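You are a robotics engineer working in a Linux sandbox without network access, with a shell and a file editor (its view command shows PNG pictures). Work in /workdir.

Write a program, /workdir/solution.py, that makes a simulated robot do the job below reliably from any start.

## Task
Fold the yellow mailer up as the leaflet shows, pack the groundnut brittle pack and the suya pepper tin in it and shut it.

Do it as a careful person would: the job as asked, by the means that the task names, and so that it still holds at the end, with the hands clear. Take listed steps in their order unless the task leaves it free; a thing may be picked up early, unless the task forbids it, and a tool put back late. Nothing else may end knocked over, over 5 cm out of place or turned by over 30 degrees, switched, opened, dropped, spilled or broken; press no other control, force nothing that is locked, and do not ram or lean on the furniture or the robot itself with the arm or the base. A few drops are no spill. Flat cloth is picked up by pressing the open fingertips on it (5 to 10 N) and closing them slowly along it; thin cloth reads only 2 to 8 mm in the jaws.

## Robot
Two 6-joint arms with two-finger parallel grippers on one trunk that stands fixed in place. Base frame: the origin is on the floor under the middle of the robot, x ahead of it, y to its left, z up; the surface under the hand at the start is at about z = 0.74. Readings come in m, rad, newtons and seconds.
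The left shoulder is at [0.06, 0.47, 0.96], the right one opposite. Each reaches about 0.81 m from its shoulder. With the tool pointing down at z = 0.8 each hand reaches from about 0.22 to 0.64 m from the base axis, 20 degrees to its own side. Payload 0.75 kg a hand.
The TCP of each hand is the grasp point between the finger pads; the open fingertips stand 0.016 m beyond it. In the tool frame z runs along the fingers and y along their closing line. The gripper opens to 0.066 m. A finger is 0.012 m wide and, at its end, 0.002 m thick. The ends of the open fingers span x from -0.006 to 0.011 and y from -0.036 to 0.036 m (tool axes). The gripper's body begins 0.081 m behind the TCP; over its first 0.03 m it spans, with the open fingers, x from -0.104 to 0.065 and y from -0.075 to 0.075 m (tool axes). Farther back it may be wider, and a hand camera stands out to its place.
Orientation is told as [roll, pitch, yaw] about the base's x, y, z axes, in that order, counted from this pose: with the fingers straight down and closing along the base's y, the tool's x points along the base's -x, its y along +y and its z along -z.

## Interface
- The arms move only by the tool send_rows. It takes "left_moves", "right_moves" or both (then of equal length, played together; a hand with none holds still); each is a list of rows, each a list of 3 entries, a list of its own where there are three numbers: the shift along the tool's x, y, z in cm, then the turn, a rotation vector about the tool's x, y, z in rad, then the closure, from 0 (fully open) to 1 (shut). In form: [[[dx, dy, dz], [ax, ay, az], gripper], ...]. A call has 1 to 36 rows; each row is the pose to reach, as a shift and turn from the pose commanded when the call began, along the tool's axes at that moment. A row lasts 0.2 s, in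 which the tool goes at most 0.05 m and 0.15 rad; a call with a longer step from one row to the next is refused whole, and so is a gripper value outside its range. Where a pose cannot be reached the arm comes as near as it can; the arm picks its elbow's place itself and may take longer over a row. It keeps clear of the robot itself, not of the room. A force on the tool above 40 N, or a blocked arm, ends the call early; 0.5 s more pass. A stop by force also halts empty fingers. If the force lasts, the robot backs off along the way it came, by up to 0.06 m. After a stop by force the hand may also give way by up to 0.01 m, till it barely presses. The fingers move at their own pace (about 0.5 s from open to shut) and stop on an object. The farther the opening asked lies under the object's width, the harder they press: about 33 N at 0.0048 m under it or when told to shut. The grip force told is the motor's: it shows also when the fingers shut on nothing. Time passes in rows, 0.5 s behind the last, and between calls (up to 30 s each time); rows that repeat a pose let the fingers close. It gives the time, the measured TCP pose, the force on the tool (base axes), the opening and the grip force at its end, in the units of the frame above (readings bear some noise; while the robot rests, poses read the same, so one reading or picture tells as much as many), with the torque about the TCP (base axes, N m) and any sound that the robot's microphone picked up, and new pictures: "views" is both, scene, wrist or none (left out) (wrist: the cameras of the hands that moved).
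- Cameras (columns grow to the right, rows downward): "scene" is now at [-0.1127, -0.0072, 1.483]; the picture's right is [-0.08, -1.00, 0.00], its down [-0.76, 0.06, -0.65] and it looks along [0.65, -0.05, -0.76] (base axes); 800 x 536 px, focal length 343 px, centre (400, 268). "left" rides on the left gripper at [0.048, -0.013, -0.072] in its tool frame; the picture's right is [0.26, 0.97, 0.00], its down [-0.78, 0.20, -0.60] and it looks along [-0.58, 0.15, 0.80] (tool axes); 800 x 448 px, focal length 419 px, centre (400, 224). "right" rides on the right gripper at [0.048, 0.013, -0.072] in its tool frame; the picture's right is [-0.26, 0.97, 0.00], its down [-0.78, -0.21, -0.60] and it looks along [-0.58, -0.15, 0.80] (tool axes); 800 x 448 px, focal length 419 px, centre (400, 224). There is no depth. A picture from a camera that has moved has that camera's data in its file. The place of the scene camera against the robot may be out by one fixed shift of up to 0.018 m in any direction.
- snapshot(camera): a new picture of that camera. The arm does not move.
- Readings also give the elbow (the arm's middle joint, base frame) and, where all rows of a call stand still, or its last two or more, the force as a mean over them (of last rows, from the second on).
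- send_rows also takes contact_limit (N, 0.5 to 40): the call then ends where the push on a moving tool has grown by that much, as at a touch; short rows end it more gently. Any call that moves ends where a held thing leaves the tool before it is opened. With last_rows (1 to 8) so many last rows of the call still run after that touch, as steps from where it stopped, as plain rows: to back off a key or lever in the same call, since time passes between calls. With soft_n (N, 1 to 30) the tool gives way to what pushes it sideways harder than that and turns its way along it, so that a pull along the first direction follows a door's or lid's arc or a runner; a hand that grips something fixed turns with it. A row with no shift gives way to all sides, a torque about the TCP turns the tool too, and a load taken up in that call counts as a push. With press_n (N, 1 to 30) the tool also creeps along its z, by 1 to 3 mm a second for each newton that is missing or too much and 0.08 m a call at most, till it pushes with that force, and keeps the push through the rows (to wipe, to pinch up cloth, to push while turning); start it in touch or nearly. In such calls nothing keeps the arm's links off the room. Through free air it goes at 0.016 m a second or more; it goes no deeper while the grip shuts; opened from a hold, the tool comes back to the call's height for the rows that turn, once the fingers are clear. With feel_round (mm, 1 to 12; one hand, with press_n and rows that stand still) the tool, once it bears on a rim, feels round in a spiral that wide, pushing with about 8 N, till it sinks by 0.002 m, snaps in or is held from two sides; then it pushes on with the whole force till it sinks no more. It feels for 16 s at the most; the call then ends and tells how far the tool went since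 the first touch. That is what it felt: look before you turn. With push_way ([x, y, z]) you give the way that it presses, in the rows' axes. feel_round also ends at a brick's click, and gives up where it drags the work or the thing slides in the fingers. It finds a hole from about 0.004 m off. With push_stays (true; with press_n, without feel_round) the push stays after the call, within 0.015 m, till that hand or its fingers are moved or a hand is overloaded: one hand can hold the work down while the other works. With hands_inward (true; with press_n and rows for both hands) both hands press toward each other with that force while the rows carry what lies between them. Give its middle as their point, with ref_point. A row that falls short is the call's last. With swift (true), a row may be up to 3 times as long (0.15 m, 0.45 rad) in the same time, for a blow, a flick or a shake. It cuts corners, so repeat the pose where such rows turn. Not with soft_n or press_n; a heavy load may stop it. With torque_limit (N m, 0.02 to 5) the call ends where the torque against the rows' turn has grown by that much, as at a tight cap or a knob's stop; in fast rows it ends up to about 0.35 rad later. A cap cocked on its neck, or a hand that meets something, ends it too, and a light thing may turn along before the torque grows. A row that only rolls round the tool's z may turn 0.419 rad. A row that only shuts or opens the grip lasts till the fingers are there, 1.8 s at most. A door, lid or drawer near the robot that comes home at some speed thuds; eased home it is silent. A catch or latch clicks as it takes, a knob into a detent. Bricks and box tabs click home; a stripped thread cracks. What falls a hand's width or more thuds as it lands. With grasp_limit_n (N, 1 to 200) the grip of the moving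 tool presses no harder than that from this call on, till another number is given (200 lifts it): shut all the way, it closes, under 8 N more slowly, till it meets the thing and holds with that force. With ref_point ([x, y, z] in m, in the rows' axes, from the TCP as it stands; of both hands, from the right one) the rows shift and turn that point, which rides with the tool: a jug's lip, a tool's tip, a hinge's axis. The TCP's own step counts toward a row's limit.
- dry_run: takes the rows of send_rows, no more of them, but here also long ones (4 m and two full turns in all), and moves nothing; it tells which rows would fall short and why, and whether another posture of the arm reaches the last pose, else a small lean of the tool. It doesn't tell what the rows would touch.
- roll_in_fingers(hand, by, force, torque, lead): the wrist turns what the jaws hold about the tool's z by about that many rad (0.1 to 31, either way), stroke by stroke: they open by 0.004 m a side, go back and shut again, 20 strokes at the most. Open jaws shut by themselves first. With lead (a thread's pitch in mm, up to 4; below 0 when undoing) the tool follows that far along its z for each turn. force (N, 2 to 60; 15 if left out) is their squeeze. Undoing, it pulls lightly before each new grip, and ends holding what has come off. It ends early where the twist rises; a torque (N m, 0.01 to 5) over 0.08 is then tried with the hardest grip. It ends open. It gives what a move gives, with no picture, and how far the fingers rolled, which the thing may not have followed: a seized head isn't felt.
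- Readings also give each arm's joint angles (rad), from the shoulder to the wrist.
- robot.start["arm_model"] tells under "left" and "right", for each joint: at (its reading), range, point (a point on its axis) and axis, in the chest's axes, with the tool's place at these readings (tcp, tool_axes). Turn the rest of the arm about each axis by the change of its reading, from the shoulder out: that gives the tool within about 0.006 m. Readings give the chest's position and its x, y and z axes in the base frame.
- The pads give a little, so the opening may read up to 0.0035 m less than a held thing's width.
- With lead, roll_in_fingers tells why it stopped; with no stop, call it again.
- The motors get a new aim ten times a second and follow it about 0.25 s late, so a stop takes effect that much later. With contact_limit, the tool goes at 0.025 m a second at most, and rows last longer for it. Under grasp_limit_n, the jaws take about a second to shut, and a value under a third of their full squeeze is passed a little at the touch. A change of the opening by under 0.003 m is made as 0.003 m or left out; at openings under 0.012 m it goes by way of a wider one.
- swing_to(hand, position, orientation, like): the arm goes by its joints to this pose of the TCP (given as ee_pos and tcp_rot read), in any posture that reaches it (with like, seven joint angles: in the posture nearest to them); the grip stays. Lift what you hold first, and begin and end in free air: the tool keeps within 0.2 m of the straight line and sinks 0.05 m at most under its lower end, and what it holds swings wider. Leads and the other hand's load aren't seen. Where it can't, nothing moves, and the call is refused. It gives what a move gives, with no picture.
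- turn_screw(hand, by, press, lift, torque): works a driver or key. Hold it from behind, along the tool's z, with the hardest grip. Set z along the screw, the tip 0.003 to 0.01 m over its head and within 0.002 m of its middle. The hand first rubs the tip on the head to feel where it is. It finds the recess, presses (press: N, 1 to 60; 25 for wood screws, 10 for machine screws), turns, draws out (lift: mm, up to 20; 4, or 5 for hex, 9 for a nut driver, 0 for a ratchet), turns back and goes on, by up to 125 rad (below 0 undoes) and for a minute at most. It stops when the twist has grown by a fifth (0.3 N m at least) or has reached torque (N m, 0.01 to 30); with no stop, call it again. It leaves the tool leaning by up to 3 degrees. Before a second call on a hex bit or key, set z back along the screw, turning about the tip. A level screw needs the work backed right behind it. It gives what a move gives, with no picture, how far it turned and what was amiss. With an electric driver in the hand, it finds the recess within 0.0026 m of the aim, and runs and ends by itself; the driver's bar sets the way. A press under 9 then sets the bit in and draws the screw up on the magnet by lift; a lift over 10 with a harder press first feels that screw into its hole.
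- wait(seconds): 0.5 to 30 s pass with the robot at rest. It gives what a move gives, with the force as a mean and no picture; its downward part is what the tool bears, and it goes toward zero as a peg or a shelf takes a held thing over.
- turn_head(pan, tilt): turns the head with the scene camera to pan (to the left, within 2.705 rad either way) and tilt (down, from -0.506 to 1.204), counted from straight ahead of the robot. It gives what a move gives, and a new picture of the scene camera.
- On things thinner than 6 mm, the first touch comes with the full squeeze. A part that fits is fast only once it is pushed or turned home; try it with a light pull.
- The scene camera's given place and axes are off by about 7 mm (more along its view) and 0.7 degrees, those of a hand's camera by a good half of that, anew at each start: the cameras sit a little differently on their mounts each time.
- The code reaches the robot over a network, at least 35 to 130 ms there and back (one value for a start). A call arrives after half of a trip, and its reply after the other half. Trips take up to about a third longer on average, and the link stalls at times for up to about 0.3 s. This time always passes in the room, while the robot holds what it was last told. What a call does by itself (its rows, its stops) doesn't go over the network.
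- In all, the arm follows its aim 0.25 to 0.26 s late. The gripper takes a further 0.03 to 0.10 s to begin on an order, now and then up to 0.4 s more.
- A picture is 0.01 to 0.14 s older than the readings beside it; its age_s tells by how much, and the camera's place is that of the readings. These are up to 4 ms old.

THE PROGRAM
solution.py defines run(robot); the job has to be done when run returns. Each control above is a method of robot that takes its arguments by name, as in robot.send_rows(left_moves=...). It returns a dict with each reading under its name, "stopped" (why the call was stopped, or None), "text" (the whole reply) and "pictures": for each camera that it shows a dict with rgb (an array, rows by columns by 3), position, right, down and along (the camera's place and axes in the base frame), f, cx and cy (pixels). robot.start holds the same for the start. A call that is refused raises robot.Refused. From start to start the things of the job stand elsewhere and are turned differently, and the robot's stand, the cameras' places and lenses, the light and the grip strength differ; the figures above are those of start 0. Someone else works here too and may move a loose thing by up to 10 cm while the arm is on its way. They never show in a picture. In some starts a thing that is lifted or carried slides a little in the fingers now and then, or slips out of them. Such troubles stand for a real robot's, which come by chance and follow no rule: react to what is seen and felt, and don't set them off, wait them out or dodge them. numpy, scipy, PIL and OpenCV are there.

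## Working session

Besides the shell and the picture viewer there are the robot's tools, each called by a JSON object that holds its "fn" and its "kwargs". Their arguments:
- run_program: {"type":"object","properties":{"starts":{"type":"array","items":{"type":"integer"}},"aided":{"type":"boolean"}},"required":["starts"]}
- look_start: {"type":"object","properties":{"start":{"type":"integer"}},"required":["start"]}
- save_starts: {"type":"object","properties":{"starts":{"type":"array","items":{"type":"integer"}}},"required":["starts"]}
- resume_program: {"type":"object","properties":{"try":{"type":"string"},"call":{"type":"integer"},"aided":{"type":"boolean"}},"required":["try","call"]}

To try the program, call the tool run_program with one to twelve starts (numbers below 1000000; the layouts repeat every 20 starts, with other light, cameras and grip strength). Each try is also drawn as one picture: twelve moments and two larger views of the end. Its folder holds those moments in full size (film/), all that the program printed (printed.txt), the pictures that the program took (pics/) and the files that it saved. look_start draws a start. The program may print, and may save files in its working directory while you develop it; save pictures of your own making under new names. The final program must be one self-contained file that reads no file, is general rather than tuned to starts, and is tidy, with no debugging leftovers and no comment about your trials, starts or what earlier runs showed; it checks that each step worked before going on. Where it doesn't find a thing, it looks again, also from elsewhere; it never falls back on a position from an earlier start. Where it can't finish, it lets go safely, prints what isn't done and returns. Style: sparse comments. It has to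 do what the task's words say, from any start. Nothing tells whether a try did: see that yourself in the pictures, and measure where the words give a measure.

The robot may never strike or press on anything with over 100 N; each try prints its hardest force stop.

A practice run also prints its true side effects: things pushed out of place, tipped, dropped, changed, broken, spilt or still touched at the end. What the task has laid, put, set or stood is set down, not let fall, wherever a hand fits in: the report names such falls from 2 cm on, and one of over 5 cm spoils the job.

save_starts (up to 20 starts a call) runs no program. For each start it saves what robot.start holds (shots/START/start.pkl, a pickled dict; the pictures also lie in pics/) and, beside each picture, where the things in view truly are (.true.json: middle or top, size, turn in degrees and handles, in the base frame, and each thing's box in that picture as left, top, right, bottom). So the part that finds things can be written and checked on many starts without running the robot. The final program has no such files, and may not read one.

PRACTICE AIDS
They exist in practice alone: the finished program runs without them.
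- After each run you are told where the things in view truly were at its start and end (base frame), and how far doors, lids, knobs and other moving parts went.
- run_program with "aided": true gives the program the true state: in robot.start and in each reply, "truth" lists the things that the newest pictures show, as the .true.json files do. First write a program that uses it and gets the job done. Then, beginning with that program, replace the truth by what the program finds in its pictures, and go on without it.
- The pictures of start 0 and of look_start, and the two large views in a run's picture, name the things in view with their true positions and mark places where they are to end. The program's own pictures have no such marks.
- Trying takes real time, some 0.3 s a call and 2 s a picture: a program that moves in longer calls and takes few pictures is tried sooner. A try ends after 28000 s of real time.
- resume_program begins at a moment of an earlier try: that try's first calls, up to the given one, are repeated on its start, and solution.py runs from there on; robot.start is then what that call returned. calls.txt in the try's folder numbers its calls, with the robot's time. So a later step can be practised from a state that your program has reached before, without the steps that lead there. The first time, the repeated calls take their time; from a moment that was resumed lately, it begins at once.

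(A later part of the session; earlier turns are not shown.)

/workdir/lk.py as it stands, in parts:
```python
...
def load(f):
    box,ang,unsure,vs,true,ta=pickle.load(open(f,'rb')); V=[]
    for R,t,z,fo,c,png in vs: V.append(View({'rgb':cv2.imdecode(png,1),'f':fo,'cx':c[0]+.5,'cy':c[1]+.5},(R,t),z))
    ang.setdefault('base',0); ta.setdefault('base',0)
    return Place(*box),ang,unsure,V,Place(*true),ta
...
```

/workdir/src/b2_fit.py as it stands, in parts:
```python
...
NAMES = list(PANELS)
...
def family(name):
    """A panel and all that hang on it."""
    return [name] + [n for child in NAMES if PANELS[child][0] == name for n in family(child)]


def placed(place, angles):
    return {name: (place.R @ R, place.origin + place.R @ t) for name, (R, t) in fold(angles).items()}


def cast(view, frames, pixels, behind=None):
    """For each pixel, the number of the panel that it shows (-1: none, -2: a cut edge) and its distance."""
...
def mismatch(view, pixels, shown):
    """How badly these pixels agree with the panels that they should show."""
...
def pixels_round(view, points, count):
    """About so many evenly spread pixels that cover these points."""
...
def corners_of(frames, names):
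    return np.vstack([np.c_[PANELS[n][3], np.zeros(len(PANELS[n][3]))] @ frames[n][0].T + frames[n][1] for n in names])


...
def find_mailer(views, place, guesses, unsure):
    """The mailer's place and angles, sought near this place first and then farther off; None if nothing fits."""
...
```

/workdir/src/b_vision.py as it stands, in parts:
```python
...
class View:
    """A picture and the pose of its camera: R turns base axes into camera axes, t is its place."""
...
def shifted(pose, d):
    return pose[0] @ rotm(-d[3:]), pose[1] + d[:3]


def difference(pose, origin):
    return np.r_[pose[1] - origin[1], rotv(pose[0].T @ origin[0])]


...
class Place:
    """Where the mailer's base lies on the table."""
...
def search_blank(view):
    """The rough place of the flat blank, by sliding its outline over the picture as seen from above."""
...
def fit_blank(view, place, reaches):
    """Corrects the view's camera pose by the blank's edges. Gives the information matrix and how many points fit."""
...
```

View /workdir/m1.png

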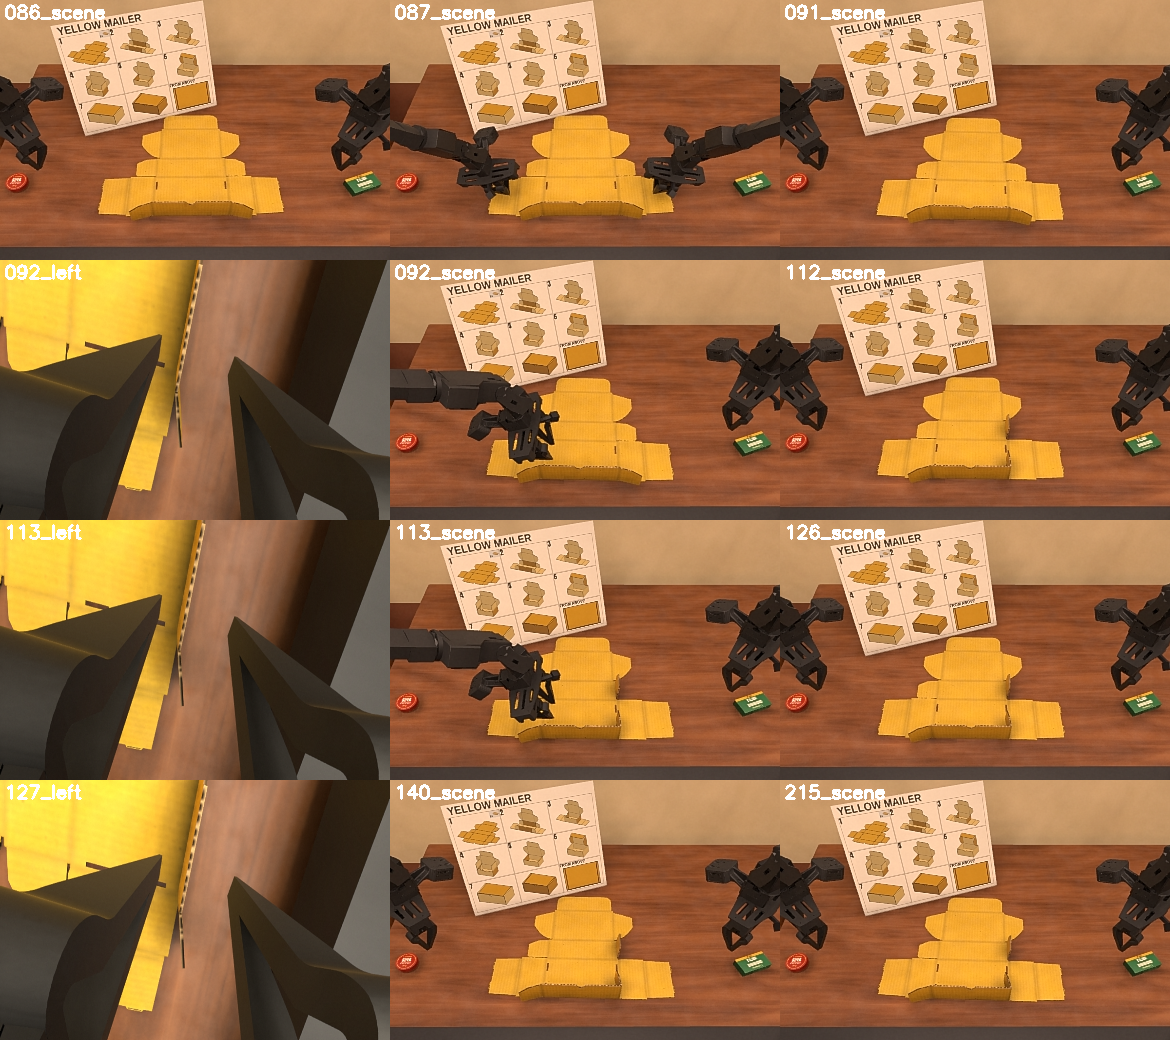

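```bash
cd /workdir && cat lk5.py; echo -----; cat src/b2_fit.py
```

```text
from lk import *
import re
U={"lid":(-16,25),"left lid wing": (-5, 92), "right lid wing": (-5, 92)}
def last(d):
    if not os.path.exists(d+"/log.txt"): return
    m=re.search(r'== checkpoint 7 call (\d+)',open(d+'/log.txt').read())
    fs=[f for f in sorted(glob.glob(d+'/look_*.pkl')) if m and int(f[-7:-4])<=int(m[1])+1]
    return fs[-1] if fs else None
def one(f):
    box,ang,unsure,V,true,ta=load(f); LOG.fit=''
    r=find_mailer(V[:1],box,[ang],U)
    return f[5:8]+'_'+f[14:17],LOG.fit,'d%.1f '%np.linalg.norm(r[0].origin-true.origin)+' '.join('%s=%.0f/%.0f'%(SHORT[k],r[1][k],ta[k]) for k in U) if r else 'NONE'
if __name__=='__main__':
    fs=[f for f in map(last,sorted(glob.glob('runs/09[5-9]_*')+glob.glob('runs/102_*'))) if f and os.path.exists(f)]
    for x in Pool(2).map(one,fs): print(*x)
-----


# ---------------------------------------------------------------- the mailer as it is being folded

NAMES = list(PANELS)
FLAT = np.full((880, 1000), -1, np.int8)
for _k, _name in enumerate(NAMES):
    cv2.fillPoly(FLAT, [np.int32((np.array(PANELS[_name][3]) + [250, 130]) * 32 - 8)], _k, shift=4)
RIMS = [edge_samples(np.array(PANELS[name][3], float), 4.0) for name in NAMES]


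def family(name):
    """A panel and all that hang on it."""
    return [name] + [n for child in NAMES if PANELS[child][0] == name for n in family(child)]


def placed(place, angles):
    return {name: (place.R @ R, place.origin + place.R @ t) for name, (R, t) in fold(angles).items()}


def cast(view, frames, pixels, behind=None):
    """For each pixel, the number of the panel that it shows (-1: none, -2: a cut edge) and its distance."""
    rays = np.c_[(pixels - view.centre) / view.f, np.ones(len(pixels))] @ view.R
    shown, depth = (a.copy() for a in behind) if behind else (np.full(len(pixels), -1), np.full(len(pixels), np.inf))
    for name, (R, t) in frames.items():
        k, eye, way = NAMES.index(name), R.T @ (view.t - t), R.T @ rays.T
        near = CARD * (eye[2] > CARD / 2)
        for z, label in ((near, k), (CARD - near, -2)):
            s = (z - eye[2]) / (way[2] + 1e-9)
            hit = FLAT[np.clip((eye[1] + 130 + s * way[1]) * 2, 0, 879).astype(int),
                       np.clip((eye[0] + 250 + s * way[0]) * 2, 0, 999).astype(int)] == k
            hit &= (s > 0) & (s < depth)
            shown[hit], depth[hit] = label, s[hit]
    return shown, depth


def mismatch(view, pixels, shown):
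    """How badly these pixels agree with the panels that they should show."""
    card, shade = (image[pixels[:, 1], pixels[:, 0]] for image in (view.card, view.shade))
    yellow, other = np.maximum(card, 0), np.maximum(-card, 0)
    mean = np.bincount(shown + 2, yellow * shade) / (np.bincount(shown + 2, yellow) + 1e-6)
    uneven = np.minimum(np.abs(shade - mean[shown + 2]) / 0.4, 1)
    return np.where(shown == -1, yellow, 0.6 * yellow * uneven + other * np.where(shown == -2, 0.3, 1)).sum()


def pixels_round(view, points, count):
    """About so many evenly spread pixels that cover these points."""
    corners = view.project(points[view.depth(points) > 20]).reshape(-1, 2)
    size = np.array(view.card.shape[::-1])
    low, high = np.clip(corners.min(0, initial=1e4) - 4, 0, size), np.clip(corners.max(0, initial=-1e4) + 4, 0, size)
    step = max(1.0, np.sqrt(np.prod(np.maximum(high - low, 0)) / count))
    return np.stack(np.meshgrid(*(np.arange(a, b, step).astype(int) for a, b in zip(low, high))), -1).reshape(-1, 2)


def corners_of(frames, names):
    return np.vstack([np.c_[PANELS[n][3], np.zeros(len(PANELS[n][3]))] @ frames[n][0].T + frames[n][1] for n in names])


def overlap(view, place, angles):
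    """How well outline and yellow cover each other, from 0 to 1. Deep shade and card seen edge-on don't count."""
    frames = placed(place, angles)
    corners = corners_of(frames, NAMES)
    pixels = pixels_round(view, np.vstack([corners + 14 * way for way in (X, -X, Y, -Y)]), 12000)
    card, yellow, arms, shade = (image[pixels[:, 1], pixels[:, 0]]
                                 for image in (view.card, view.yellow, view.arms, view.shade))
    shown = cast(view, frames, pixels)[0]
    facing = np.array([abs(R[:, 2] @ unit(view.t - place.origin)) > 0.2 for R, _ in frames.values()])
    plain = facing[shown] & (arms == 0) & (shade > np.median(view.shade) - 0.6)
    right, bare = (shown != -1) & (card > 0), (shown > 0) & (card < 0) & plain
    stray = (shown == -1) & (card > 0) & (yellow > 0.4 * view.level)
    return right.sum() / ((right | bare | stray).sum() + 50)


def search_angle(views, place, angles, name, low, high):
    """The angle of one crease, between these bounds, that agrees best with the pictures."""
    tried = np.linspace(low, high, 2 + int((high - low) / 3))
    moving = family(name)
    frames = [placed(place, {**angles, name: a}) for a in tried]
    costs = np.zeros(len(tried))
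    for view in views:
        pixels = pixels_round(view, np.vstack([corners_of(f, moving) for f in frames]), 9000)
        if len(pixels):
            behind = cast(view, {n: f for n, f in frames[0].items() if n not in moving}, pixels)
            costs += [mismatch(view, pixels, cast(view, {n: f[n] for n in moving}, pixels, behind)[0]) for f in frames]
    return tried[np.argmin(costs + 0.02 * np.abs(tried - angles[name]))]


def search_place(view, place, angles, reach):
    """The place, within this reach, at which the mailer's outline covers the yellow best."""
    pixels = pixels_round(view, corners_of(placed(place, angles), NAMES), np.inf)
    low, high = pixels.min(0) - 30, pixels.max(0) + 30
    pixels = np.stack(np.meshgrid(*(np.arange(a, b) for a, b in zip(low, high))), -1)
    card = cv2.copyMakeBorder(view.card, *[200] * 4, cv2.BORDER_CONSTANT)
    best = (-np.inf, place)
    for yaw in np.arange(-3, 4) * reach / 12:
        frames = placed(Place(*(place.values + [0, 0, yaw])), angles)
        shape = (cast(view, frames, pixels.reshape(-1, 2))[0] != -1).reshape(pixels.shape[:2]).astype(np.float32)
        r = int(reach / 2.4)
        area = card[low[1] + 200 - r:high[1] + 200 + r, low[0] + 200 - r:high[0] + 200 + r]
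        _, score, _, at = cv2.minMaxLoc(cv2.matchTemplate(area, shape, cv2.TM_CCORR))
        if score > best[0]:
            middle = view.on_plane(view.project(place.origin) + at - r, TABLE)[0]
            best = score, Place(*middle[:2], place.values[2] + yaw)
    return best[1]


def edge_equations(view, place, angles, reach):
    """For the panels' edges in sight: how each moves with the place and the angles, and how far off it is seen."""
    frames = placed(place, angles)
    points, along, outward, owner = [], [], [], []
    for k, (R, t) in enumerate(frames[name] for name in NAMES):
        flat, way = RIMS[k]
        points.append(np.c_[flat, np.full(len(flat), CARD * ((view.t - t) @ R[:, 2] > CARD / 2))] @ R.T + t)
        along.append(way @ R[:, :2].T)
        outward.append(np.cross(along[-1], R[:, 2]))
        owner.append(np.full(len(flat), k))
    points, along, outward, owner = map(np.concatenate, (points, along, outward, owner))
    pixels, normals = view.across(points, along, outward)
    own, beyond = (cast(view, frames, pixels + s * normals)[0] for s in (-1.2, 0.5))
    facing = np.array([frames[name][0][:, 2] for name in NAMES])
    flush = (beyond >= 0) & (np.abs((facing[beyond] * facing[owner]).sum(1)) > 0.9)
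    seen = (own == owner) & ~flush & view.inside(pixels) & (view.depth(points) > 30)
    points, along, owner, pixels, normals, beyond = (a[seen] for a in (points, along, owner, pixels, normals, beyond))
    offset, drop = find_drops(view.yellow, pixels, normals, reach, 0.3 * view.level, view.arms)
    rise_offset, rise = find_drops(-view.yellow, pixels, normals, reach, 0.3 * view.level, view.arms)
    rising = (beyond >= 0) & (rise > drop)
    offset, drop = np.where(rising, rise_offset, offset), np.where(rising, rise, drop)
    weight = np.clip(drop / view.level / 0.25 - 0.3, 0, 1) * np.where(beyond == -1, 1, 0.3)
    weight *= np.linalg.norm(view.project(points + 4 * along) - pixels, axis=1).clip(0, 2) / 2
    motions = [X + 0 * points, Y + 0 * points, np.cross(np.radians(Z), points - place.origin)]
    for name in NAMES:
        (R, t), (_, point, out, _) = frames[name], PANELS[name]
        moved = np.isin(owner, [NAMES.index(n) for n in family(name)])[:, None]
        motions.append(moved * np.cross(R @ np.radians(np.cross(vec(*out, 0), Z)),
                                        points - t - R @ vec(*point, CARD / 2)))
    return np.array([((view.project(points + m) - pixels) * normals).sum(1) for m in motions]).T, offset, weight


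def fit_mailer(views, place, angles, spread):
    """Refines the place and the angles. Gives them, and the share of the edges that then fit in each view."""
    x = first = np.r_[place.values, [angles[name] for name in NAMES]]
    stiffness = 1 / np.r_[10, 10, 3, [spread.get(name, 0.01 if name == "base" else 2) for name in NAMES]] ** 2
    for reach in (4, 3, 2, 2):
        found = []
        for view in views:
            J, offset, weight = edge_equations(view, place, angles, reach * view.zoom)
            found.append((J / view.zoom, offset / view.zoom, weight))
        J, offset, weight = map(np.concatenate, zip(*found))
        d = np.zeros(len(x))
        for _ in range(3):
            w = 0.5 * weight / (1 + ((offset - J @ d) / (reach / 3)) ** 2) ** 2
            d = np.linalg.solve(J.T @ (J * w[:, None]) + np.diag(stiffness),
                                J.T @ (w * offset) + stiffness * (first - x))
        x = x + d
        place, angles = Place(*x[:3]), dict(zip(NAMES, x[3:]))
    shares = [(weight * (np.abs(offset - J @ d) < 0.8)).sum() / (weight.sum() + 5) for J, offset, weight in found]
    return place, angles, shares


def find_mailer(views, place, guesses, unsure):
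    """The mailer's place and angles, sought near this place first and then farther off; None if nothing fits."""
    best = (-np.inf, None)
    for reach, angles in product((0, 35, 130), guesses):
        found, angles = place, dict(angles)
        for attempt in range(1 + bool(unsure) + bool(reach)):
            if reach and attempt < 2:
                found = search_place(views[0], found, angles, 35 if attempt else reach)
            for name, bounds in unsure.items():
                angles[name] = search_angle(views, found, angles, name, *bounds)
            found, fitted, edges = fit_mailer(views, found, angles, dict.fromkeys(unsure, 8))
            angles.update({name: fitted[name] for name in unsure})
        areas = np.array([overlap(view, found, angles) for view in views])
        score, votes = np.mean(edges + 3 * areas), vec(2, 1, 1)[:len(views)]
        LOG.fit = getattr(LOG, 'fit', '') + 'r%d q%.2f o%.2f ' % (reach, edges[0], areas[0])  #DBG
        if votes @ ((areas > 0.74) & (edges + areas > 1.25)) > 1 and score > best[0] + 0.04:
            best = score, (found, angles)
            if votes @ ((areas > 0.85) & (edges + areas > 1.68)) > 1:
                break
    return best[1]
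```

```bash
cd /workdir && cat src/b_vision.py
```

```text
# ---------------------------------------------------------------- pictures

class View:
    """A picture and the pose of its camera: R turns base axes into camera axes, t is its place."""

    def __init__(self, picture, pose=None, zoom=1):
        self.rgb = picture["rgb"]
        self.f = picture["f"]
        self.centre = vec(picture["cx"], picture["cy"]) - 0.5
        self.R, self.t = pose or (nearest_rotation([picture["right"], picture["down"], picture["along"]]),
                                  vec(*picture["position"]) * 1000)
        self.soft = cv2.GaussianBlur(self.rgb.astype(np.float32), (0, 0), 0.7)
        self.zoom = zoom
        red, green, blue = self.soft.transpose(2, 0, 1)
        self.yellow = green - blue
        self.level = np.percentile(self.yellow, 99)
        self.shade = np.log(green + 10)
        self.grey = np.abs(red - blue) + np.abs(self.yellow) < 0.35 * red + 6
        self.card = np.clip((self.yellow - 0.54 * (red - blue)) / (0.1 * np.abs(red - blue) + 2), -1, 1) * ~self.grey
        self.card[green > 1.1 * red + 3] = -1
        self.arms = cv2.morphologyEx(np.uint8(self.grey & (red < self.level)), cv2.MORPH_OPEN,
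                                     np.ones((3 * zoom, 3 * zoom)))
        self.arms = cv2.dilate(self.arms, np.ones((7, 7)))

    def project(self, points, pose=None):
        R, t = pose or (self.R, self.t)
        c = (points - t) @ R.T
        return c[..., :2] / np.maximum(c[..., 2:], 1) * self.f + self.centre

    def depth(self, points):
        return (points - self.t) @ self.R[2]

    def inside(self, pixels, margin=4):
        high, wide = self.yellow.shape
        return (pixels.min(-1) > margin) & (pixels[..., 0] < wide - 1 - margin) & (pixels[..., 1] < high - 1 - margin)

    def on_plane(self, pixels, z):
        rays = np.c_[(np.atleast_2d(pixels) - self.centre) / self.f, np.ones(len(np.atleast_2d(pixels)))] @ self.R
        return self.t + rays * ((z - self.t[2]) / rays[:, 2:])

    def across(self, points, along, outward):
        """Pixels of edge points, and the unit directions that cross the edges outward there."""
        pixels = self.project(points)
        tangent = self.project(points + along) - pixels
        normal = tangent[:, ::-1] * [1, -1] / (np.linalg.norm(tangent, axis=1, keepdims=True) + 1e-9)
        return pixels, normal * np.sign(((self.project(points + outward) - pixels) * normal).sum(1, keepdims=True))


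def find_drops(image, pixels, normals, reach, cap=np.inf, blind=None):
    """Along each normal, the offset in pixels and the height of the best drop in the image."""
    s = np.arange(-reach - 1, reach + 1.1, 0.5)
    where = (pixels[:, None] + normals[:, None] * s[:, None])[..., ::-1].transpose(2, 0, 1)
    profile = map_coordinates(image, where, order=1, mode="nearest")
    drop, s = profile[:, :-4] - profile[:, 4:], s[2:-2]
    if blind is not None:
        drop *= 1 - map_coordinates(blind, where, order=0, mode="nearest")[:, 2:-2]
    k = np.clip(np.argmax(np.minimum(drop, cap) * (1 - 0.3 * np.abs(s) / reach), 1), 1, len(s) - 2)
    a, b, c = (drop[np.arange(len(k)), k + i] for i in (-1, 0, 1))
    return s[k] + 0.5 * np.clip(0.5 * (a - c) / np.minimum(a - 2 * b + c, -1e-6), -1, 1), b


def shifted(pose, d):
    return pose[0] @ rotm(-d[3:]), pose[1] + d[:3]


def difference(pose, origin):
    return np.r_[pose[1] - origin[1], rotv(pose[0].T @ origin[0])]


def pull_camera(view, points, targets, normals, usable, scale, origin, stiffness):
    """Moves the camera so that the points fall on their target edges. Gives the misses and the information matrix."""
    steps = np.diag([.01] * 3 + [1e-5] * 3)
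    for _ in range(3):
        pixels = view.project(points)
        miss = ((targets - pixels) * normals).sum(1)
        J = np.array([((view.project(points, shifted((view.R, view.t), d)) - pixels) * normals).sum(1) / d.sum()
                      for d in steps]).T
        weight = usable / (1 + (miss / scale) ** 2) ** 2
        info = J.T @ (J * weight[:, None])
        d = np.linalg.solve(info + np.diag(stiffness),
                            J.T @ (weight * miss) - stiffness * difference((view.R, view.t), origin))
        view.R, view.t = shifted((view.R, view.t), d)
    return ((targets - view.project(points)) * normals).sum(1), info


FINGER_EDGES = np.array([[[-1.56, 0.03, 16], [-18.98, 4.73, -34]],
                         [[-2.1, 0.01, 16], [6.5, 0.08, 16]],
                         [[8.24, 2.25, 16], [16.56, 18.94, -24]]])


def find_mount(pictures, mount, width):
    """The hand camera's pose on its gripper, from the outline of the open fingers."""
    view = View(dict(pictures[0], rgb=np.max([p["rgb"] for p in pictures], 0)), mount)
    red = view.soft[..., 0]
    points, along, outward = [], [], []
    for side in (1, -1):
        for a, b in (FINGER_EDGES + [0, width / 2, 0]) * [1, side, 1]:
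            for f in np.linspace(.08, .9, 12):
                points.append(a + f * (b - a))
                along.append(unit(b - a))
                outward.append(unit(points[-1] - [2, side * (width / 2 + 2), -5]))
    points, along, outward = np.array(points), np.array(along), np.array(outward)
    for reach in (45, 30, 20, 12, 8, 5, 4, 4):
        pixels, normals = view.across(points, along, outward)
        offset, drop = find_drops(-np.log(red + 25) if reach > 4 else -red / 60, pixels, normals, reach)
        usable = (drop > 0.2) & view.inside(pixels, 6)
        pull_camera(view, points, pixels + normals * offset[:, None], normals, usable, max(1, reach / 3), mount,
                    max(reach ** 2 / 8, 1) / vec(4, 4, 4, .007, .007, .007) ** 2)
    LOG('mount', view.t, usable.mean())  #DBG
    return view.R, view.t


# ---------------------------------------------------------------- the flat blank

# The right half, seen from above: x to the right from the middle of the base, y toward the lid.
OUTLINE = np.array([
    (0, -112.5), (8.1, -114.8), (10.5, -123.4), (95, -123.6), (95, -121.6), (123.5, -119.8), (148.8, -106),
    (149, -65.8), (144.2, -61.8), (144, -60.4), (163.3, -60.5), (163.2, -56.5), (232.5, -53.5), (232.7, -41),
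    (235.8, -39), (235.8, -22), (232.5, -20), (232.5, 20), (235.8, 22), (235.8, 39), (232.5, 41), (232.4, 53.6),
    (163.3, 56.8), (163.3, 60.8), (144, 60.8), (143.9, 62.1), (148.7, 66.1), (148.8, 106.2), (123.8, 120.1),
    (94.9, 122), (92.7, 127.3), (98.5, 128.9), (110.8, 135.8), (122.8, 147.4), (133.4, 161.1), (142, 175),
    (142.1, 212.1), (87.3, 231.5), (87.1, 238.4), (82, 238.4), (81.9, 280), (77.5, 287.7), (72.5, 293.2),
    (62.8, 296.8), (0, 296.8)])
BLANK = np.r_[OUTLINE, OUTLINE[-2:0:-1] * [-1, 1]]
BASE = np.array([(98, 59, 0), (98, -59, 0), (-98, -59, 0), (-98, 59, 0)])
SLOT = np.array([(88.6, 18.8), (88.6, 43.4), (93, 43.4), (93, 18.8)])
SLOTS = [(SLOT * [sx, sy])[::sx * sy] for sx in (1, -1) for sy in (1, -1)]


# Each panel: its parent, a point of its crease, the way it lies from there when flat, and its corners.
PANELS = {
    "base": (None, (0, 59), (0, -1), [(-98.2, -59), (98.2, -59), (98.2, 59), (-98.2, 59)]),
    "front wall": ("base", (0, -59), (0, -1), [(95, -59), (-95, -59), *BLANK[-3:], *OUTLINE[:4]]),
    "back wall": ("base", (0, 59), (0, 1), [(-95, 59), (95, 59), (95, 123.9), (-95, 123.9)]),
    "lid": ("back wall", (0, 123.9), (0, 1), [(-86.9, 123.9), (86.9, 123.9), (86.9, 238.4), (-86.9, 238.4)]),
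    "tuck flap": ("lid", (0, 238.4), (0, 1), BLANK[39:50])}
for _side, _s in (("right", 1), ("left", -1)):
    for _name, _parent, _x, _corners in (
            ("front ear", "front wall", 95, [(95, -62), *OUTLINE[4:9]]),
            ("back ear", "back wall", 95, [(95, 62), *OUTLINE[25:30]]),
            ("lid wing", "lid", 86.9, [(86.9, 126.6), *OUTLINE[30:38]]),
            ("outer wall", "base", 98.2, [(98.2, 60.6), (98.2, -60.6), (163.3, -60.6), (163.3, 60.6)]),
            ("wall top", _side + " outer wall", 163.3, [(163.3, 56.7), (163.3, -56.7), (170.1, -56.4), (170.1, 56.4)]),
            ("inner wall", _side + " wall top", 170.1, [(170.1, 56.4), (170.1, -56.4), *OUTLINE[12:22]])):
        PANELS[f"{_side} {_name}"] = _parent, (_s * _x, 0), (_s, 0), (np.array(_corners) * [_s, 1])[::_s]


def fold(angles):
    """For each panel, the rotation and the shift that take it from the flat blank to where these angles put it."""
    frames = {}
    for name, (parent, point, out, _) in PANELS.items():
        R, t = frames[parent] if parent else (np.eye(3), np.zeros(3))
        Q, point = turn(np.cross(vec(*out, 0), Z), angles[name]), vec(*point, CARD / 2)
        frames[name] = R @ Q, t + R @ (point - Q @ point)
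    return frames


def edge_samples(polygon, spacing=3.0):
    points, along = [], []
    for a, b in zip(polygon, np.roll(polygon, -1, 0)):
        length = np.linalg.norm(b - a)
        count = int((length - 3) / spacing)
        for f in (np.arange(count) + 0.5) / max(count, 1):
            points.append(a + unit(b - a) * (1.5 + f * (length - 3)))
            along.append(unit(b - a))
    return np.array(points).reshape(-1, 2), np.array(along).reshape(-1, 2)


class Place:
    """Where the mailer's base lies on the table."""

    def __init__(self, x, y, yaw):
        self.values = vec(x, y, yaw)
        self.origin, self.R = vec(x, y, TABLE), turn(Z, yaw)

    def at(self, *p):
        return self.origin + self.R @ vec(*p)

    def points(self, local):
        return self.origin + np.asarray(local, float) @ self.R.T

    def local(self, p):
        return (p - self.origin) @ self.R


def search_blank(view):
    """The rough place of the flat blank, by sliding its outline over the picture as seen from above."""
    cell = 4.0
    xs, ys = np.arange(-100, 1000, cell), np.arange(-640, 640, cell)
    grid = np.stack([*np.meshgrid(xs, ys), np.full((len(ys), len(xs)), TABLE + CARD)], -1)
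    pixels = view.project(grid).astype(np.float32)
    soft = cv2.remap(view.soft, pixels[..., 0], pixels[..., 1], cv2.INTER_LINEAR)
    yellow = soft[..., 1] - soft[..., 2]
    middle = (np.abs(grid[..., 0] - 400) < 250) & (np.abs(grid[..., 1]) < 300)
    level = np.percentile(yellow[middle], 92)
    colourless = soft.max(2) - soft.min(2) < 0.2 * level
    evidence = np.where(yellow > 0.6 * level, 1, np.where(colourless, 0, -1)).astype(np.float32)
    best = (0, None)
    for yaw in range(-180, 180, 3):
        shape = np.zeros((171, 171), np.float32)
        cv2.fillPoly(shape, [np.int32(BLANK @ turn(Z, yaw)[:2, :2].T / cell * 16 + 85 * 16)], 1, shift=4)
        _, score, _, (i, j) = cv2.minMaxLoc(cv2.filter2D(evidence, -1, shape, borderType=cv2.BORDER_CONSTANT))
        if score / shape.sum() > best[0]:
            best = score / shape.sum(), Place(xs[i], ys[j], yaw)
    return best


def fit_blank(view, place, reaches):
    """Corrects the view's camera pose by the blank's edges. Gives the information matrix and how many points fit."""
    samples = [edge_samples(polygon) for polygon in [BLANK] + SLOTS]
    flat, along = (np.vstack([s[k] for s in samples]) for k in (0, 1))
    outer = np.arange(len(flat)) < len(samples[0][0])
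    points = place.points(np.c_[flat, np.full(len(flat), CARD)])
    along = np.c_[along, np.zeros(len(flat))] @ place.R.T
    level = np.percentile(view.yellow, 98)
    dark = (view.soft.max(2) < 0.42 * level + 10).astype(np.uint8)
    dark = cv2.dilate(cv2.morphologyEx(dark, cv2.MORPH_OPEN, np.ones((9, 9))), np.ones((9, 9)))
    origin = view.R, view.t
    for reach in reaches:
        coarse = reach > 8
        pixels, normals = view.across(points, along, np.cross(along, Z))
        offset, drop = find_drops(view.yellow, pixels, normals, reach, 0.3 * level if coarse else np.inf, dark)
        usable = (view.depth(points) > 30) & view.inside(pixels) & (drop > 0.15 * level) & (outer | (not coarse))
        miss, info = pull_camera(view, points, pixels + normals * offset[:, None], normals, usable, max(0.6, reach / 4),
                                 origin, (reach ** 2 / 4 if coarse else 0.1) / vec(10, 10, 10, .05, .05, .05) ** 2)
    return info, (usable & (np.abs(miss) < 1)).sum()


def whitener(info, floor):
    return np.linalg.cholesky(np.linalg.inv(np.linalg.inv(info / 2 + 1e-6 * np.eye(6)) + np.diag(floor ** 2))).T


def calibrate(shots, mounts, place):
    """Finds joint offsets, camera mounts and the blank's place from hand pictures (arm, joints, view, place, info)."""
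    arms = list(mounts)
    floor = vec(1, 1, 1, .0025, .0025, .0025)
    weights = [whitener(shot[4], floor) for shot in shots]
    spread = np.tile(np.r_[.008, .008, .012, .03, .03, .04, .7, .7, .7, .006, .006, .006], len(arms))

    def apply(x):
        for arm, part in zip(arms, (x[3:] * spread).reshape(-1, 12)):
            arm.offset, arm.mount = part[:6], shifted(mounts[arm], part[6:])
        return Place(*(place.values + x[:3]))

    def misses(x):
        now = apply(x)
        out = []
        for (arm, joints, view, then, _), weight in zip(shots, weights):
            R, t = arm.camera(joints)
            back = then.R @ now.R.T
            out.append(weight @ difference((R @ back.T, then.origin + back @ (t - now.origin)), (view.R, view.t)))
        return np.array(out)

    x, trust = np.zeros(3 + len(spread)), np.ones(len(shots))
    for _ in range(3):
        x = least_squares(lambda v: np.r_[(misses(v) * trust[:, None]).ravel(), v[:3] / [12, 12, 2], v[3:]], x,
                          max_nfev=5).x
        size = np.linalg.norm(misses(x), axis=1)
        trust = 1 / (1 + (size / 6) ** 2)
    LOG('cal', size, x[3:])  #DBG
    return apply(x)


def calibrate_arms(taken, guess):
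    """Calibrates the arms by their (joints, picture) pairs of the flat blank. Gives the blank's exact place."""
    mounts, place = {}, guess
    for arm, pairs in taken.items():
        arm.mount = mounts[arm] = find_mount([picture for _, picture in pairs], arm.mount, arm.width)
    for reaches in ((60, 45, 35, 25, 18, 12, 8, 5, 4, 3), (18, 12, 8, 5, 4, 3)):
        shots = []
        for arm, pairs in taken.items():
            for joints, picture in pairs:
                view = View(picture, arm.camera(joints))
                info, count = fit_blank(view, place, reaches)
                if count > 60:
                    shots.append((arm, joints, view, place, info))
        if any(sum(shot[0] is arm for shot in shots) < 2 for arm in taken):
            raise Failed("the hand cameras do not make out the blank")
        place = calibrate(shots, mounts, guess)
    for arm in taken:
        arm.q = arm.q + arm.offset
    return place
```

```bash
cd /workdir && cat lk.py | head -60; cat mk.py; cat runs/106_start430/pics/112_scene.json | head -40
```

```text
import sys,pickle,glob,mk,time
from multiprocessing import Pool
exec(mk.build())
def load(f):
    box,ang,unsure,vs,true,ta=pickle.load(open(f,'rb')); V=[]
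    for R,t,z,fo,c,png in vs: V.append(View({'rgb':cv2.imdecode(png,1),'f':fo,'cx':c[0]+.5,'cy':c[1]+.5},(R,t),z))
    ang.setdefault('base',0); ta.setdefault('base',0)
    return Place(*box),ang,unsure,V,Place(*true),ta
def one(f):
    box,ang,unsure,V,true,ta=load(f); LOG.fit=''; t=time.process_time()
    if 'tuck flap' in unsure or 'left lid wing' in unsure:
        if '064' in f: ang.update({'back wall':90,'front wall':90})
        unsure={'lid':(-20,94),'tuck flap':(-5,115),'left lid wing':(0,92),'right lid wing':(0,92)}
    r=find_mailer(V,box,[ang],unsure)
    d=np.linalg.norm(r[0].origin-true.origin) if r else 999
    return f[14:17]+f[-8:-4],d,LOG.fit,' '.join('%s=%.0f/%.0f'%(SHORT[k],r[1][k],ta[k]) for k in unsure) if r else '',time.process_time()-t
if __name__=='__main__':
    r=Pool(2).map(one,sorted(glob.glob('runs/%s*/look_*.pkl'%sys.argv[1])))
    for x in r:
        if x[1]>6 or len(x[2])>16: print(x[0],'%.0f'%x[1],x[2][-60:],x[3],'%.1fs'%x[4])
# mk.py exp MARK runprefix file.py | mk.py final | mk.py [first last [runprefix]]  -> solution.py   (env SNAP=0 leaves the extra snapshots out)
import sys,glob,base64,os,re
F=['a_core','b_vision','b2_fit','b3_goods','c_task','d_fold','e_pack','f_run']
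S={f:open(f'/workdir/src/{f}.py').read().strip('\n')+'\n\n\n' for f in F+['dbg']}
def build(first=0,last=8,blob='',snap=1,clear=0,exp=''):
    return S['a_core']+S['dbg']+''.join(S[f] for f in F[1:])+exp+'\nEXP=%d\n'%bool(exp)+'_reg()\nFIRST,LAST,SNAP,CLEAR=%d,%d,%d,%d\nBLOB=%r\n'%(first,last,snap,clear,blob)
if __name__=='__main__':
    a=sys.argv[1:]
    if a==['final']: out=''.join(l for l in ''.join(S[f] for f in F).splitlines(True) if '#DBG' not in l).rstrip('\n')+'\n'
    elif a[0]=='exp':
        R=sorted(glob.glob('runs/'+a[2]+'*'))[-1]; print(R,[l for l in open(R+'/log.txt') if l.startswith('== checkpoint %s '%a[1])])
        out=build(0,0,base64.b64encode(open(f'{R}/state_{a[1]}.pkl','rb').read()).decode(),exp=open(a[3]).read())
    else:
        first,last=(int(a[0]),int(a[1])) if a else (0,8); blob=''
        if first:
            R=sorted(glob.glob('runs/'+a[2]+'*'))[-1]; blob=base64.b64encode(open(f'{R}/state_{first}.pkl','rb').read()).decode()
            print(R,[l for l in open(R+'/log.txt') if l.startswith('== checkpoint %d '%first)])
        out=build(first,last,blob,int(os.environ.get('SNAP',1)))
    open('solution.py','w').write(out); compile(out,'s','exec'); print(out.count('\n'),'lines')
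{"position": [-0.1189, -0.0001, 1.4752], "right": [-0.0005, -1.0, 0.0], "down": [-0.8121, 0.0004, -0.5835], "along": [0.5835, -0.0003, -0.8121], "f": 329.1, "cx": 400.0, "cy": 268.0, "age_s": 0.025}
```

```bash
cd /workdir && cat > o430.py <<'EOF'
from lk import *
import json
def pic(d,n):
    j=json.load(open(f'{d}/pics/{n}.json')); j['rgb']=cv2.imread(f'{d}/pics/{n}.png')[...,::-1].copy(); return j
d='runs/106_start430'
v=View(pic(d,'048_scene')); sc,pl=search_blank(v); print(sc,pl.values)
rep=v.R,v.t; fit_blank(v,pl,(16,12,8,5,3,2)); head=difference((v.R,v.t),rep); print(head)
def scene(n):
    v=View(pic(d,n)); v.R,v.t=shifted((v.R,v.t),head); return v
ang=dict.fromkeys(NAMES,0.); ang.update({'front wall':88,'left front ear':-16,'right front ear':90,'right back ear':90})
U={'right front ear':(-45,120),'right back ear':(0,120),'front wall':(70,105)}
for n in ('112','126','140','215'):
    v=scene(n+'_scene'); LOG.fit=''
    r=find_mailer([v],Place(351,-7,-92),[ang],U)
    print(n,LOG.fit,r[0].values,{k:round(r[1][k]) for k in U})
    for name in list(U)[:2]:
        place,angles=r; tried=np.arange(0,121,6.); moving=family(name)
        frames=[placed(place,{**angles,name:a}) for a in tried]
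        px=pixels_round(v,np.vstack([corners_of(f,moving) for f in frames]),9000)
        behind=cast(v,{n:f for n,f in frames[0].items() if n not in moving},px)
        c=np.array([mismatch(v,px,cast(v,{n:f[n] for n in moving},px,behind)[0]) for f in frames]); print(name,(c-c.min()).round().astype(int))
v=scene('112_scene')
im=v.rgb[190:330,330:500][...,::-1]; cm=np.uint8(127+127*v.card[190:330,330:500])
cv2.imwrite('m1.png',cv2.resize(np.hstack([im,cv2.cvtColor(cm,cv2.COLOR_GRAY2BGR)]),None,fx=4,fy=4,interpolation=cv2.INTER_NEAREST))
EOF
python3 o430.py
```

```text
0.91704905 [ 312. -100. -105.]
[  1.55  -9.04 -10.76  -0.    -0.     0.02]
112 r0 q0.95 o0.93  [339.43   8.35 -89.66] {'right front ear': 97, 'right back ear': 108, 'front wall': 88}
right front ear [7 7 6 5 4 3 1 0 0 0 1 2 4 6 5 4 4 4 4 3 2]
right back ear [279 289 287 285 274 266 248 230 210 181 148 113  79  46  15   2   1   1   0   0   1]
126 r0 q0.96 o0.93  [339.74   7.01 -89.8 ] {'right front ear': 49, 'right back ear': 117, 'front wall': 88}
right front ear [6 6 5 4 3 2 2 1 0 0 1 2 4 6 5 5 3 3 4 3 2]
right back ear [285 295 292 289 280 271 255 237 216 187 155 119  83  50  20   5   4   3   0   0   1]
140 r0 q0.95 o0.93  [341.83   6.01 -90.23] {'right front ear': 46, 'right back ear': 111, 'front wall': 88}
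right front ear [5 4 4 3 2 1 1 0 0 1 1 2 3 5 4 3 3 2 2 1 1]
right back ear [283 289 287 286 279 266 253 232 211 183 152 116  83  49  19   5   4   3   0   0   1]
215 r0 q0.95 o0.94  [337.12   6.07 -90.83] {'right front ear': 102, 'right back ear': 111, 'front wall': 88}
right front ear [5 5 5 4 3 3 2 1 1 1 1 1 2 5 3 2 2 0 2 3 2]
right back ear [288 293 299 292 283 272 258 240 212 187 156 117  81  48  18   5   5   3   0   0   1]
```

View /workdir/m1.png

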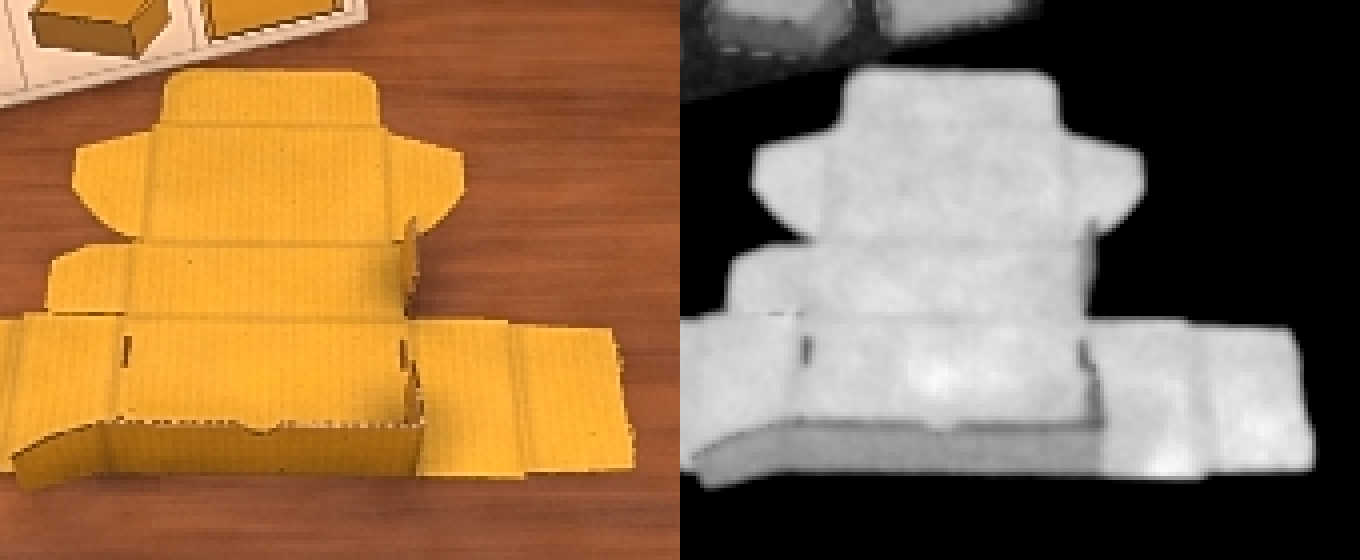

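```bash
cd /workdir && grep -n "cameras" src/*.py | grep -v '"""' ; ls runs/*/look_*.pkl | wc -l; ls -d runs/*/ | sed 's/_start.*//' | sort | uniq -c | tail -30; nproc; grep -n "rest_pose" src/a_core.py; cat src/f_run.py
```

```text
src/b_vision.py:280:            raise Failed("the hand cameras do not make out the blank")
src/c_task.py:17:        self.cameras = "scene"
src/c_task.py:98:                self.rest(views=self.cameras)
src/c_task.py:102:                self.rest(views=self.cameras)
src/dbg.py:74:            n,st,s.T,s.err=pickle.loads(base64.b64decode(BLOB)); job.__dict__.update(st); job.robot=Counted(robot,n); job.pictures={}; job.__dict__.setdefault('rolled',set()); job.__dict__.setdefault('curled',set()); job.__dict__.setdefault('cameras','scene'); job.angles.setdefault('base',0); job.__dict__.setdefault('flap_missed',False)
src/e_pack.py:356:        self.cameras = "both"
2117
     12 runs/077
      1 runs/078
      1 runs/079
      1 runs/080
      1 runs/081
      1 runs/082
      1 runs/083
      1 runs/084
      1 runs/085
      1 runs/086
      1 runs/087
      1 runs/088
     12 runs/089
      1 runs/090
      1 runs/091
     10 runs/092
      3 runs/093
      1 runs/094
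      1 runs/095
      1 runs/096
      1 runs/097
      1 runs/098
     12 runs/099
     10 runs/100
     10 runs/101
      1 runs/102
      1 runs/103
      1 runs/104
     10 runs/105
     10 runs/106
2
95:        self.rest_pose = vec(330, 330 * self.side, 930), turn(Z, -45 * self.side) @ DOWN


def run(robot):
    robot = LOG.prepare(robot)  #DBG
    job = Packer(robot)
    job = LOG.begin(job)  #DBG
    steps = [("find the blank", job.survey),
             ("make room", job.make_room),
             ("lay the blank straight", job.place_blank),
             ("raise the front wall", job.front_wall),
             ("fold the ears in", job.ears),
             ("raise the back wall and roll one side in", job.back_and_side),
             ("roll the other side in", job.other_side),
             ("pack the goods", job.pack),
             ("fold the lid's wings and flap and shut it", job.shut)]
    for number, (name, step) in enumerate(steps):
        if LOG.skip(job, number): continue  #DBG
        try:
            step()
        except Exception as reason:
            LOG("FAILED", name, reason, __import__("traceback").format_exc())  #DBG
            job.give_up()
            print("Could not %s: %s. Not done: %s." % (name, reason, "; ".join(name for name, _ in steps[number:])))
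            return
    LOG.skip(job, 9)  #DBG
    print("The mailer is folded, packed and shut.")
```

```bash
cd /workdir && cat > lk6.py <<'EOF'
from lk import *
def costs_of(v,place,angles,name,low,high):
    tried=np.linspace(low,high,2+int((high-low)/3)); moving=family(name)
    frames=[placed(place,{**angles,name:a}) for a in tried]
    px=pixels_round(v,np.vstack([corners_of(f,moving) for f in frames]),9000)
    behind=cast(v,{n:f for n,f in frames[0].items() if n not in moving},px)
    return tried,np.array([mismatch(v,px,cast(v,{n:f[n] for n in moving},px,behind)[0]) for f in frames])
def one(f):
    try:
        if not any(k.endswith('back ear') for k in pickle.load(open(f,'rb'))[2]): return []
        box,ang,unsure,V,true,ta=load(f)
    except Exception as e: return []
    out=[]
    for name in unsure:
        if name.endswith('ear'):
            t,c=costs_of(V[0],box,ang,name,*unsure[name]); out.append((f,name,ta[name],ang[name],t,c))
    return out
if __name__=='__main__':
    r=sum(Pool(2).map(one,sorted(glob.glob('runs/*/look_*.pkl'))),[])
    pickle.dump(r,open('earcosts.pkl','wb')); print(len(r))
EOF
time python3 lk6.py; python3 - <<'EOF'
import pickle,numpy as np
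r=pickle.load(open('/workdir/earcosts.pkl','rb'))
for kind in ('front','back'):
    rr=[x for x in r if kind in x[1]]; print(kind,len(rr),'true<82:',[(round(x[2]),round(x[3])) for x in rr if x[2]<82])
    for w in (0.02,0.05,0.1,0.15,0.2,0.3):
        est=np.array([x[4][np.argmin(x[5]+w*np.abs(x[4]-90))] for x in rr]); tr=np.array([x[2] for x in rr])
        print(w,'false no',[(round(a),round(b)) for a,b in zip(est,tr) if a<82 and b>=86],'false yes',[(round(a),round(b)) for a,b in zip(est,tr) if a>=82 and b<80])
EOF
```

```text
310
front 155 true<82: [(-31, 90), (-33, 90), (-34, 90), (-31, 90), (-33, 90), (-32, 90), (-29, 90), (-35, 90), (-35, 90), (-34, 90), (-34, 90), (-27, 90), (-33, 90), (-33, 90), (-33, 90), (-33, 90), (-33, 90), (-9, 90), (-16, -15), (-18, -19), (-18, -16), (-18, -16), (-18, -15), (-18, -17), (-21, -20), (-16, -14)]
0.02 false no [] false yes [(88, -9)]
0.05 false no [] false yes [(88, -9)]
0.1 false no [] false yes [(91, -31), (88, -9)]
0.15 false no [] false yes [(91, -31), (88, -9)]
0.2 false no [] false yes [(91, -31), (91, -9)]
0.3 false no [] false yes [(91, -31), (91, -9)]
back 155 true<82: [(68, 90), (68, 68), (72, 90), (72, 90), (72, 90), (0, 0), (0, 0), (0, 0), (0, 0), (1, 0), (1, 0), (1, 0), (1, 0), (1, 0), (0, 90), (0, 0), (0, 0), (0, 0), (0, 0), (0, 1), (0, 0), (10, 90), (0, 0), (6, 90), (9, 90), (3, 90), (0, 0), (2, 90), (8, 90), (8, 90), (4, 90), (6, 90)]
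0.02 false no [(82, 91), (82, 89), (79, 89), (79, 90), (79, 88), (79, 87), (79, 89), (82, 91), (82, 90), (82, 90), (79, 88), (82, 90), (79, 88), (79, 89), (79, 88), (82, 91), (82, 90), (82, 90), (82, 89), (82, 90), (82, 90), (82, 89), (82, 88), (82, 89)] false yes []
0.05 false no [(82, 91), (82, 89), (79, 89), (79, 90), (79, 88), (79, 87), (79, 89), (82, 91), (82, 90), (82, 90), (79, 88), (82, 90), (79, 88), (82, 89), (79, 88), (82, 91), (82, 90), (82, 90), (82, 89), (82, 90), (82, 90), (82, 89), (82, 88), (82, 89)] false yes []
0.1 false no [(82, 91), (82, 89), (79, 89), (79, 90), (79, 88), (79, 87), (79, 89), (82, 91), (82, 90), (82, 90), (79, 88), (82, 90), (79, 88), (82, 89), (79, 88), (82, 91), (82, 90), (82, 90), (82, 89), (82, 90), (82, 90), (82, 89), (82, 88), (82, 89)] false yes []
0.15 false no [(82, 91), (82, 89), (79, 89), (79, 90), (79, 88), (79, 87), (79, 89), (82, 91), (82, 90), (82, 90), (79, 88), (82, 90), (79, 88), (82, 89), (79, 88), (82, 91), (82, 90), (82, 90), (82, 89), (82, 90), (82, 90), (82, 89), (82, 88), (82, 89)] false yes []
0.2 false no [(82, 91), (82, 89), (79, 89), (79, 90), (79, 88), (79, 87), (79, 89), (82, 91), (82, 90), (82, 90), (79, 88), (82, 90), (79, 88), (82, 89), (79, 88), (82, 91), (82, 90), (82, 90), (82, 89), (82, 90), (82, 90), (82, 89), (82, 88), (82, 89)] false yes []
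0.3 false no [(82, 91), (82, 89), (79, 89), (79, 90), (79, 88), (79, 87), (79, 89), (82, 91), (82, 90), (82, 90), (79, 88), (82, 90), (79, 88), (82, 89), (79, 88), (82, 91), (82, 90), (82, 90), (82, 89), (82, 90), (82, 89), (82, 88), (82, 89)] false yes []
real	0m17.926s
user	0m18.093s
sys	0m2.354s
```

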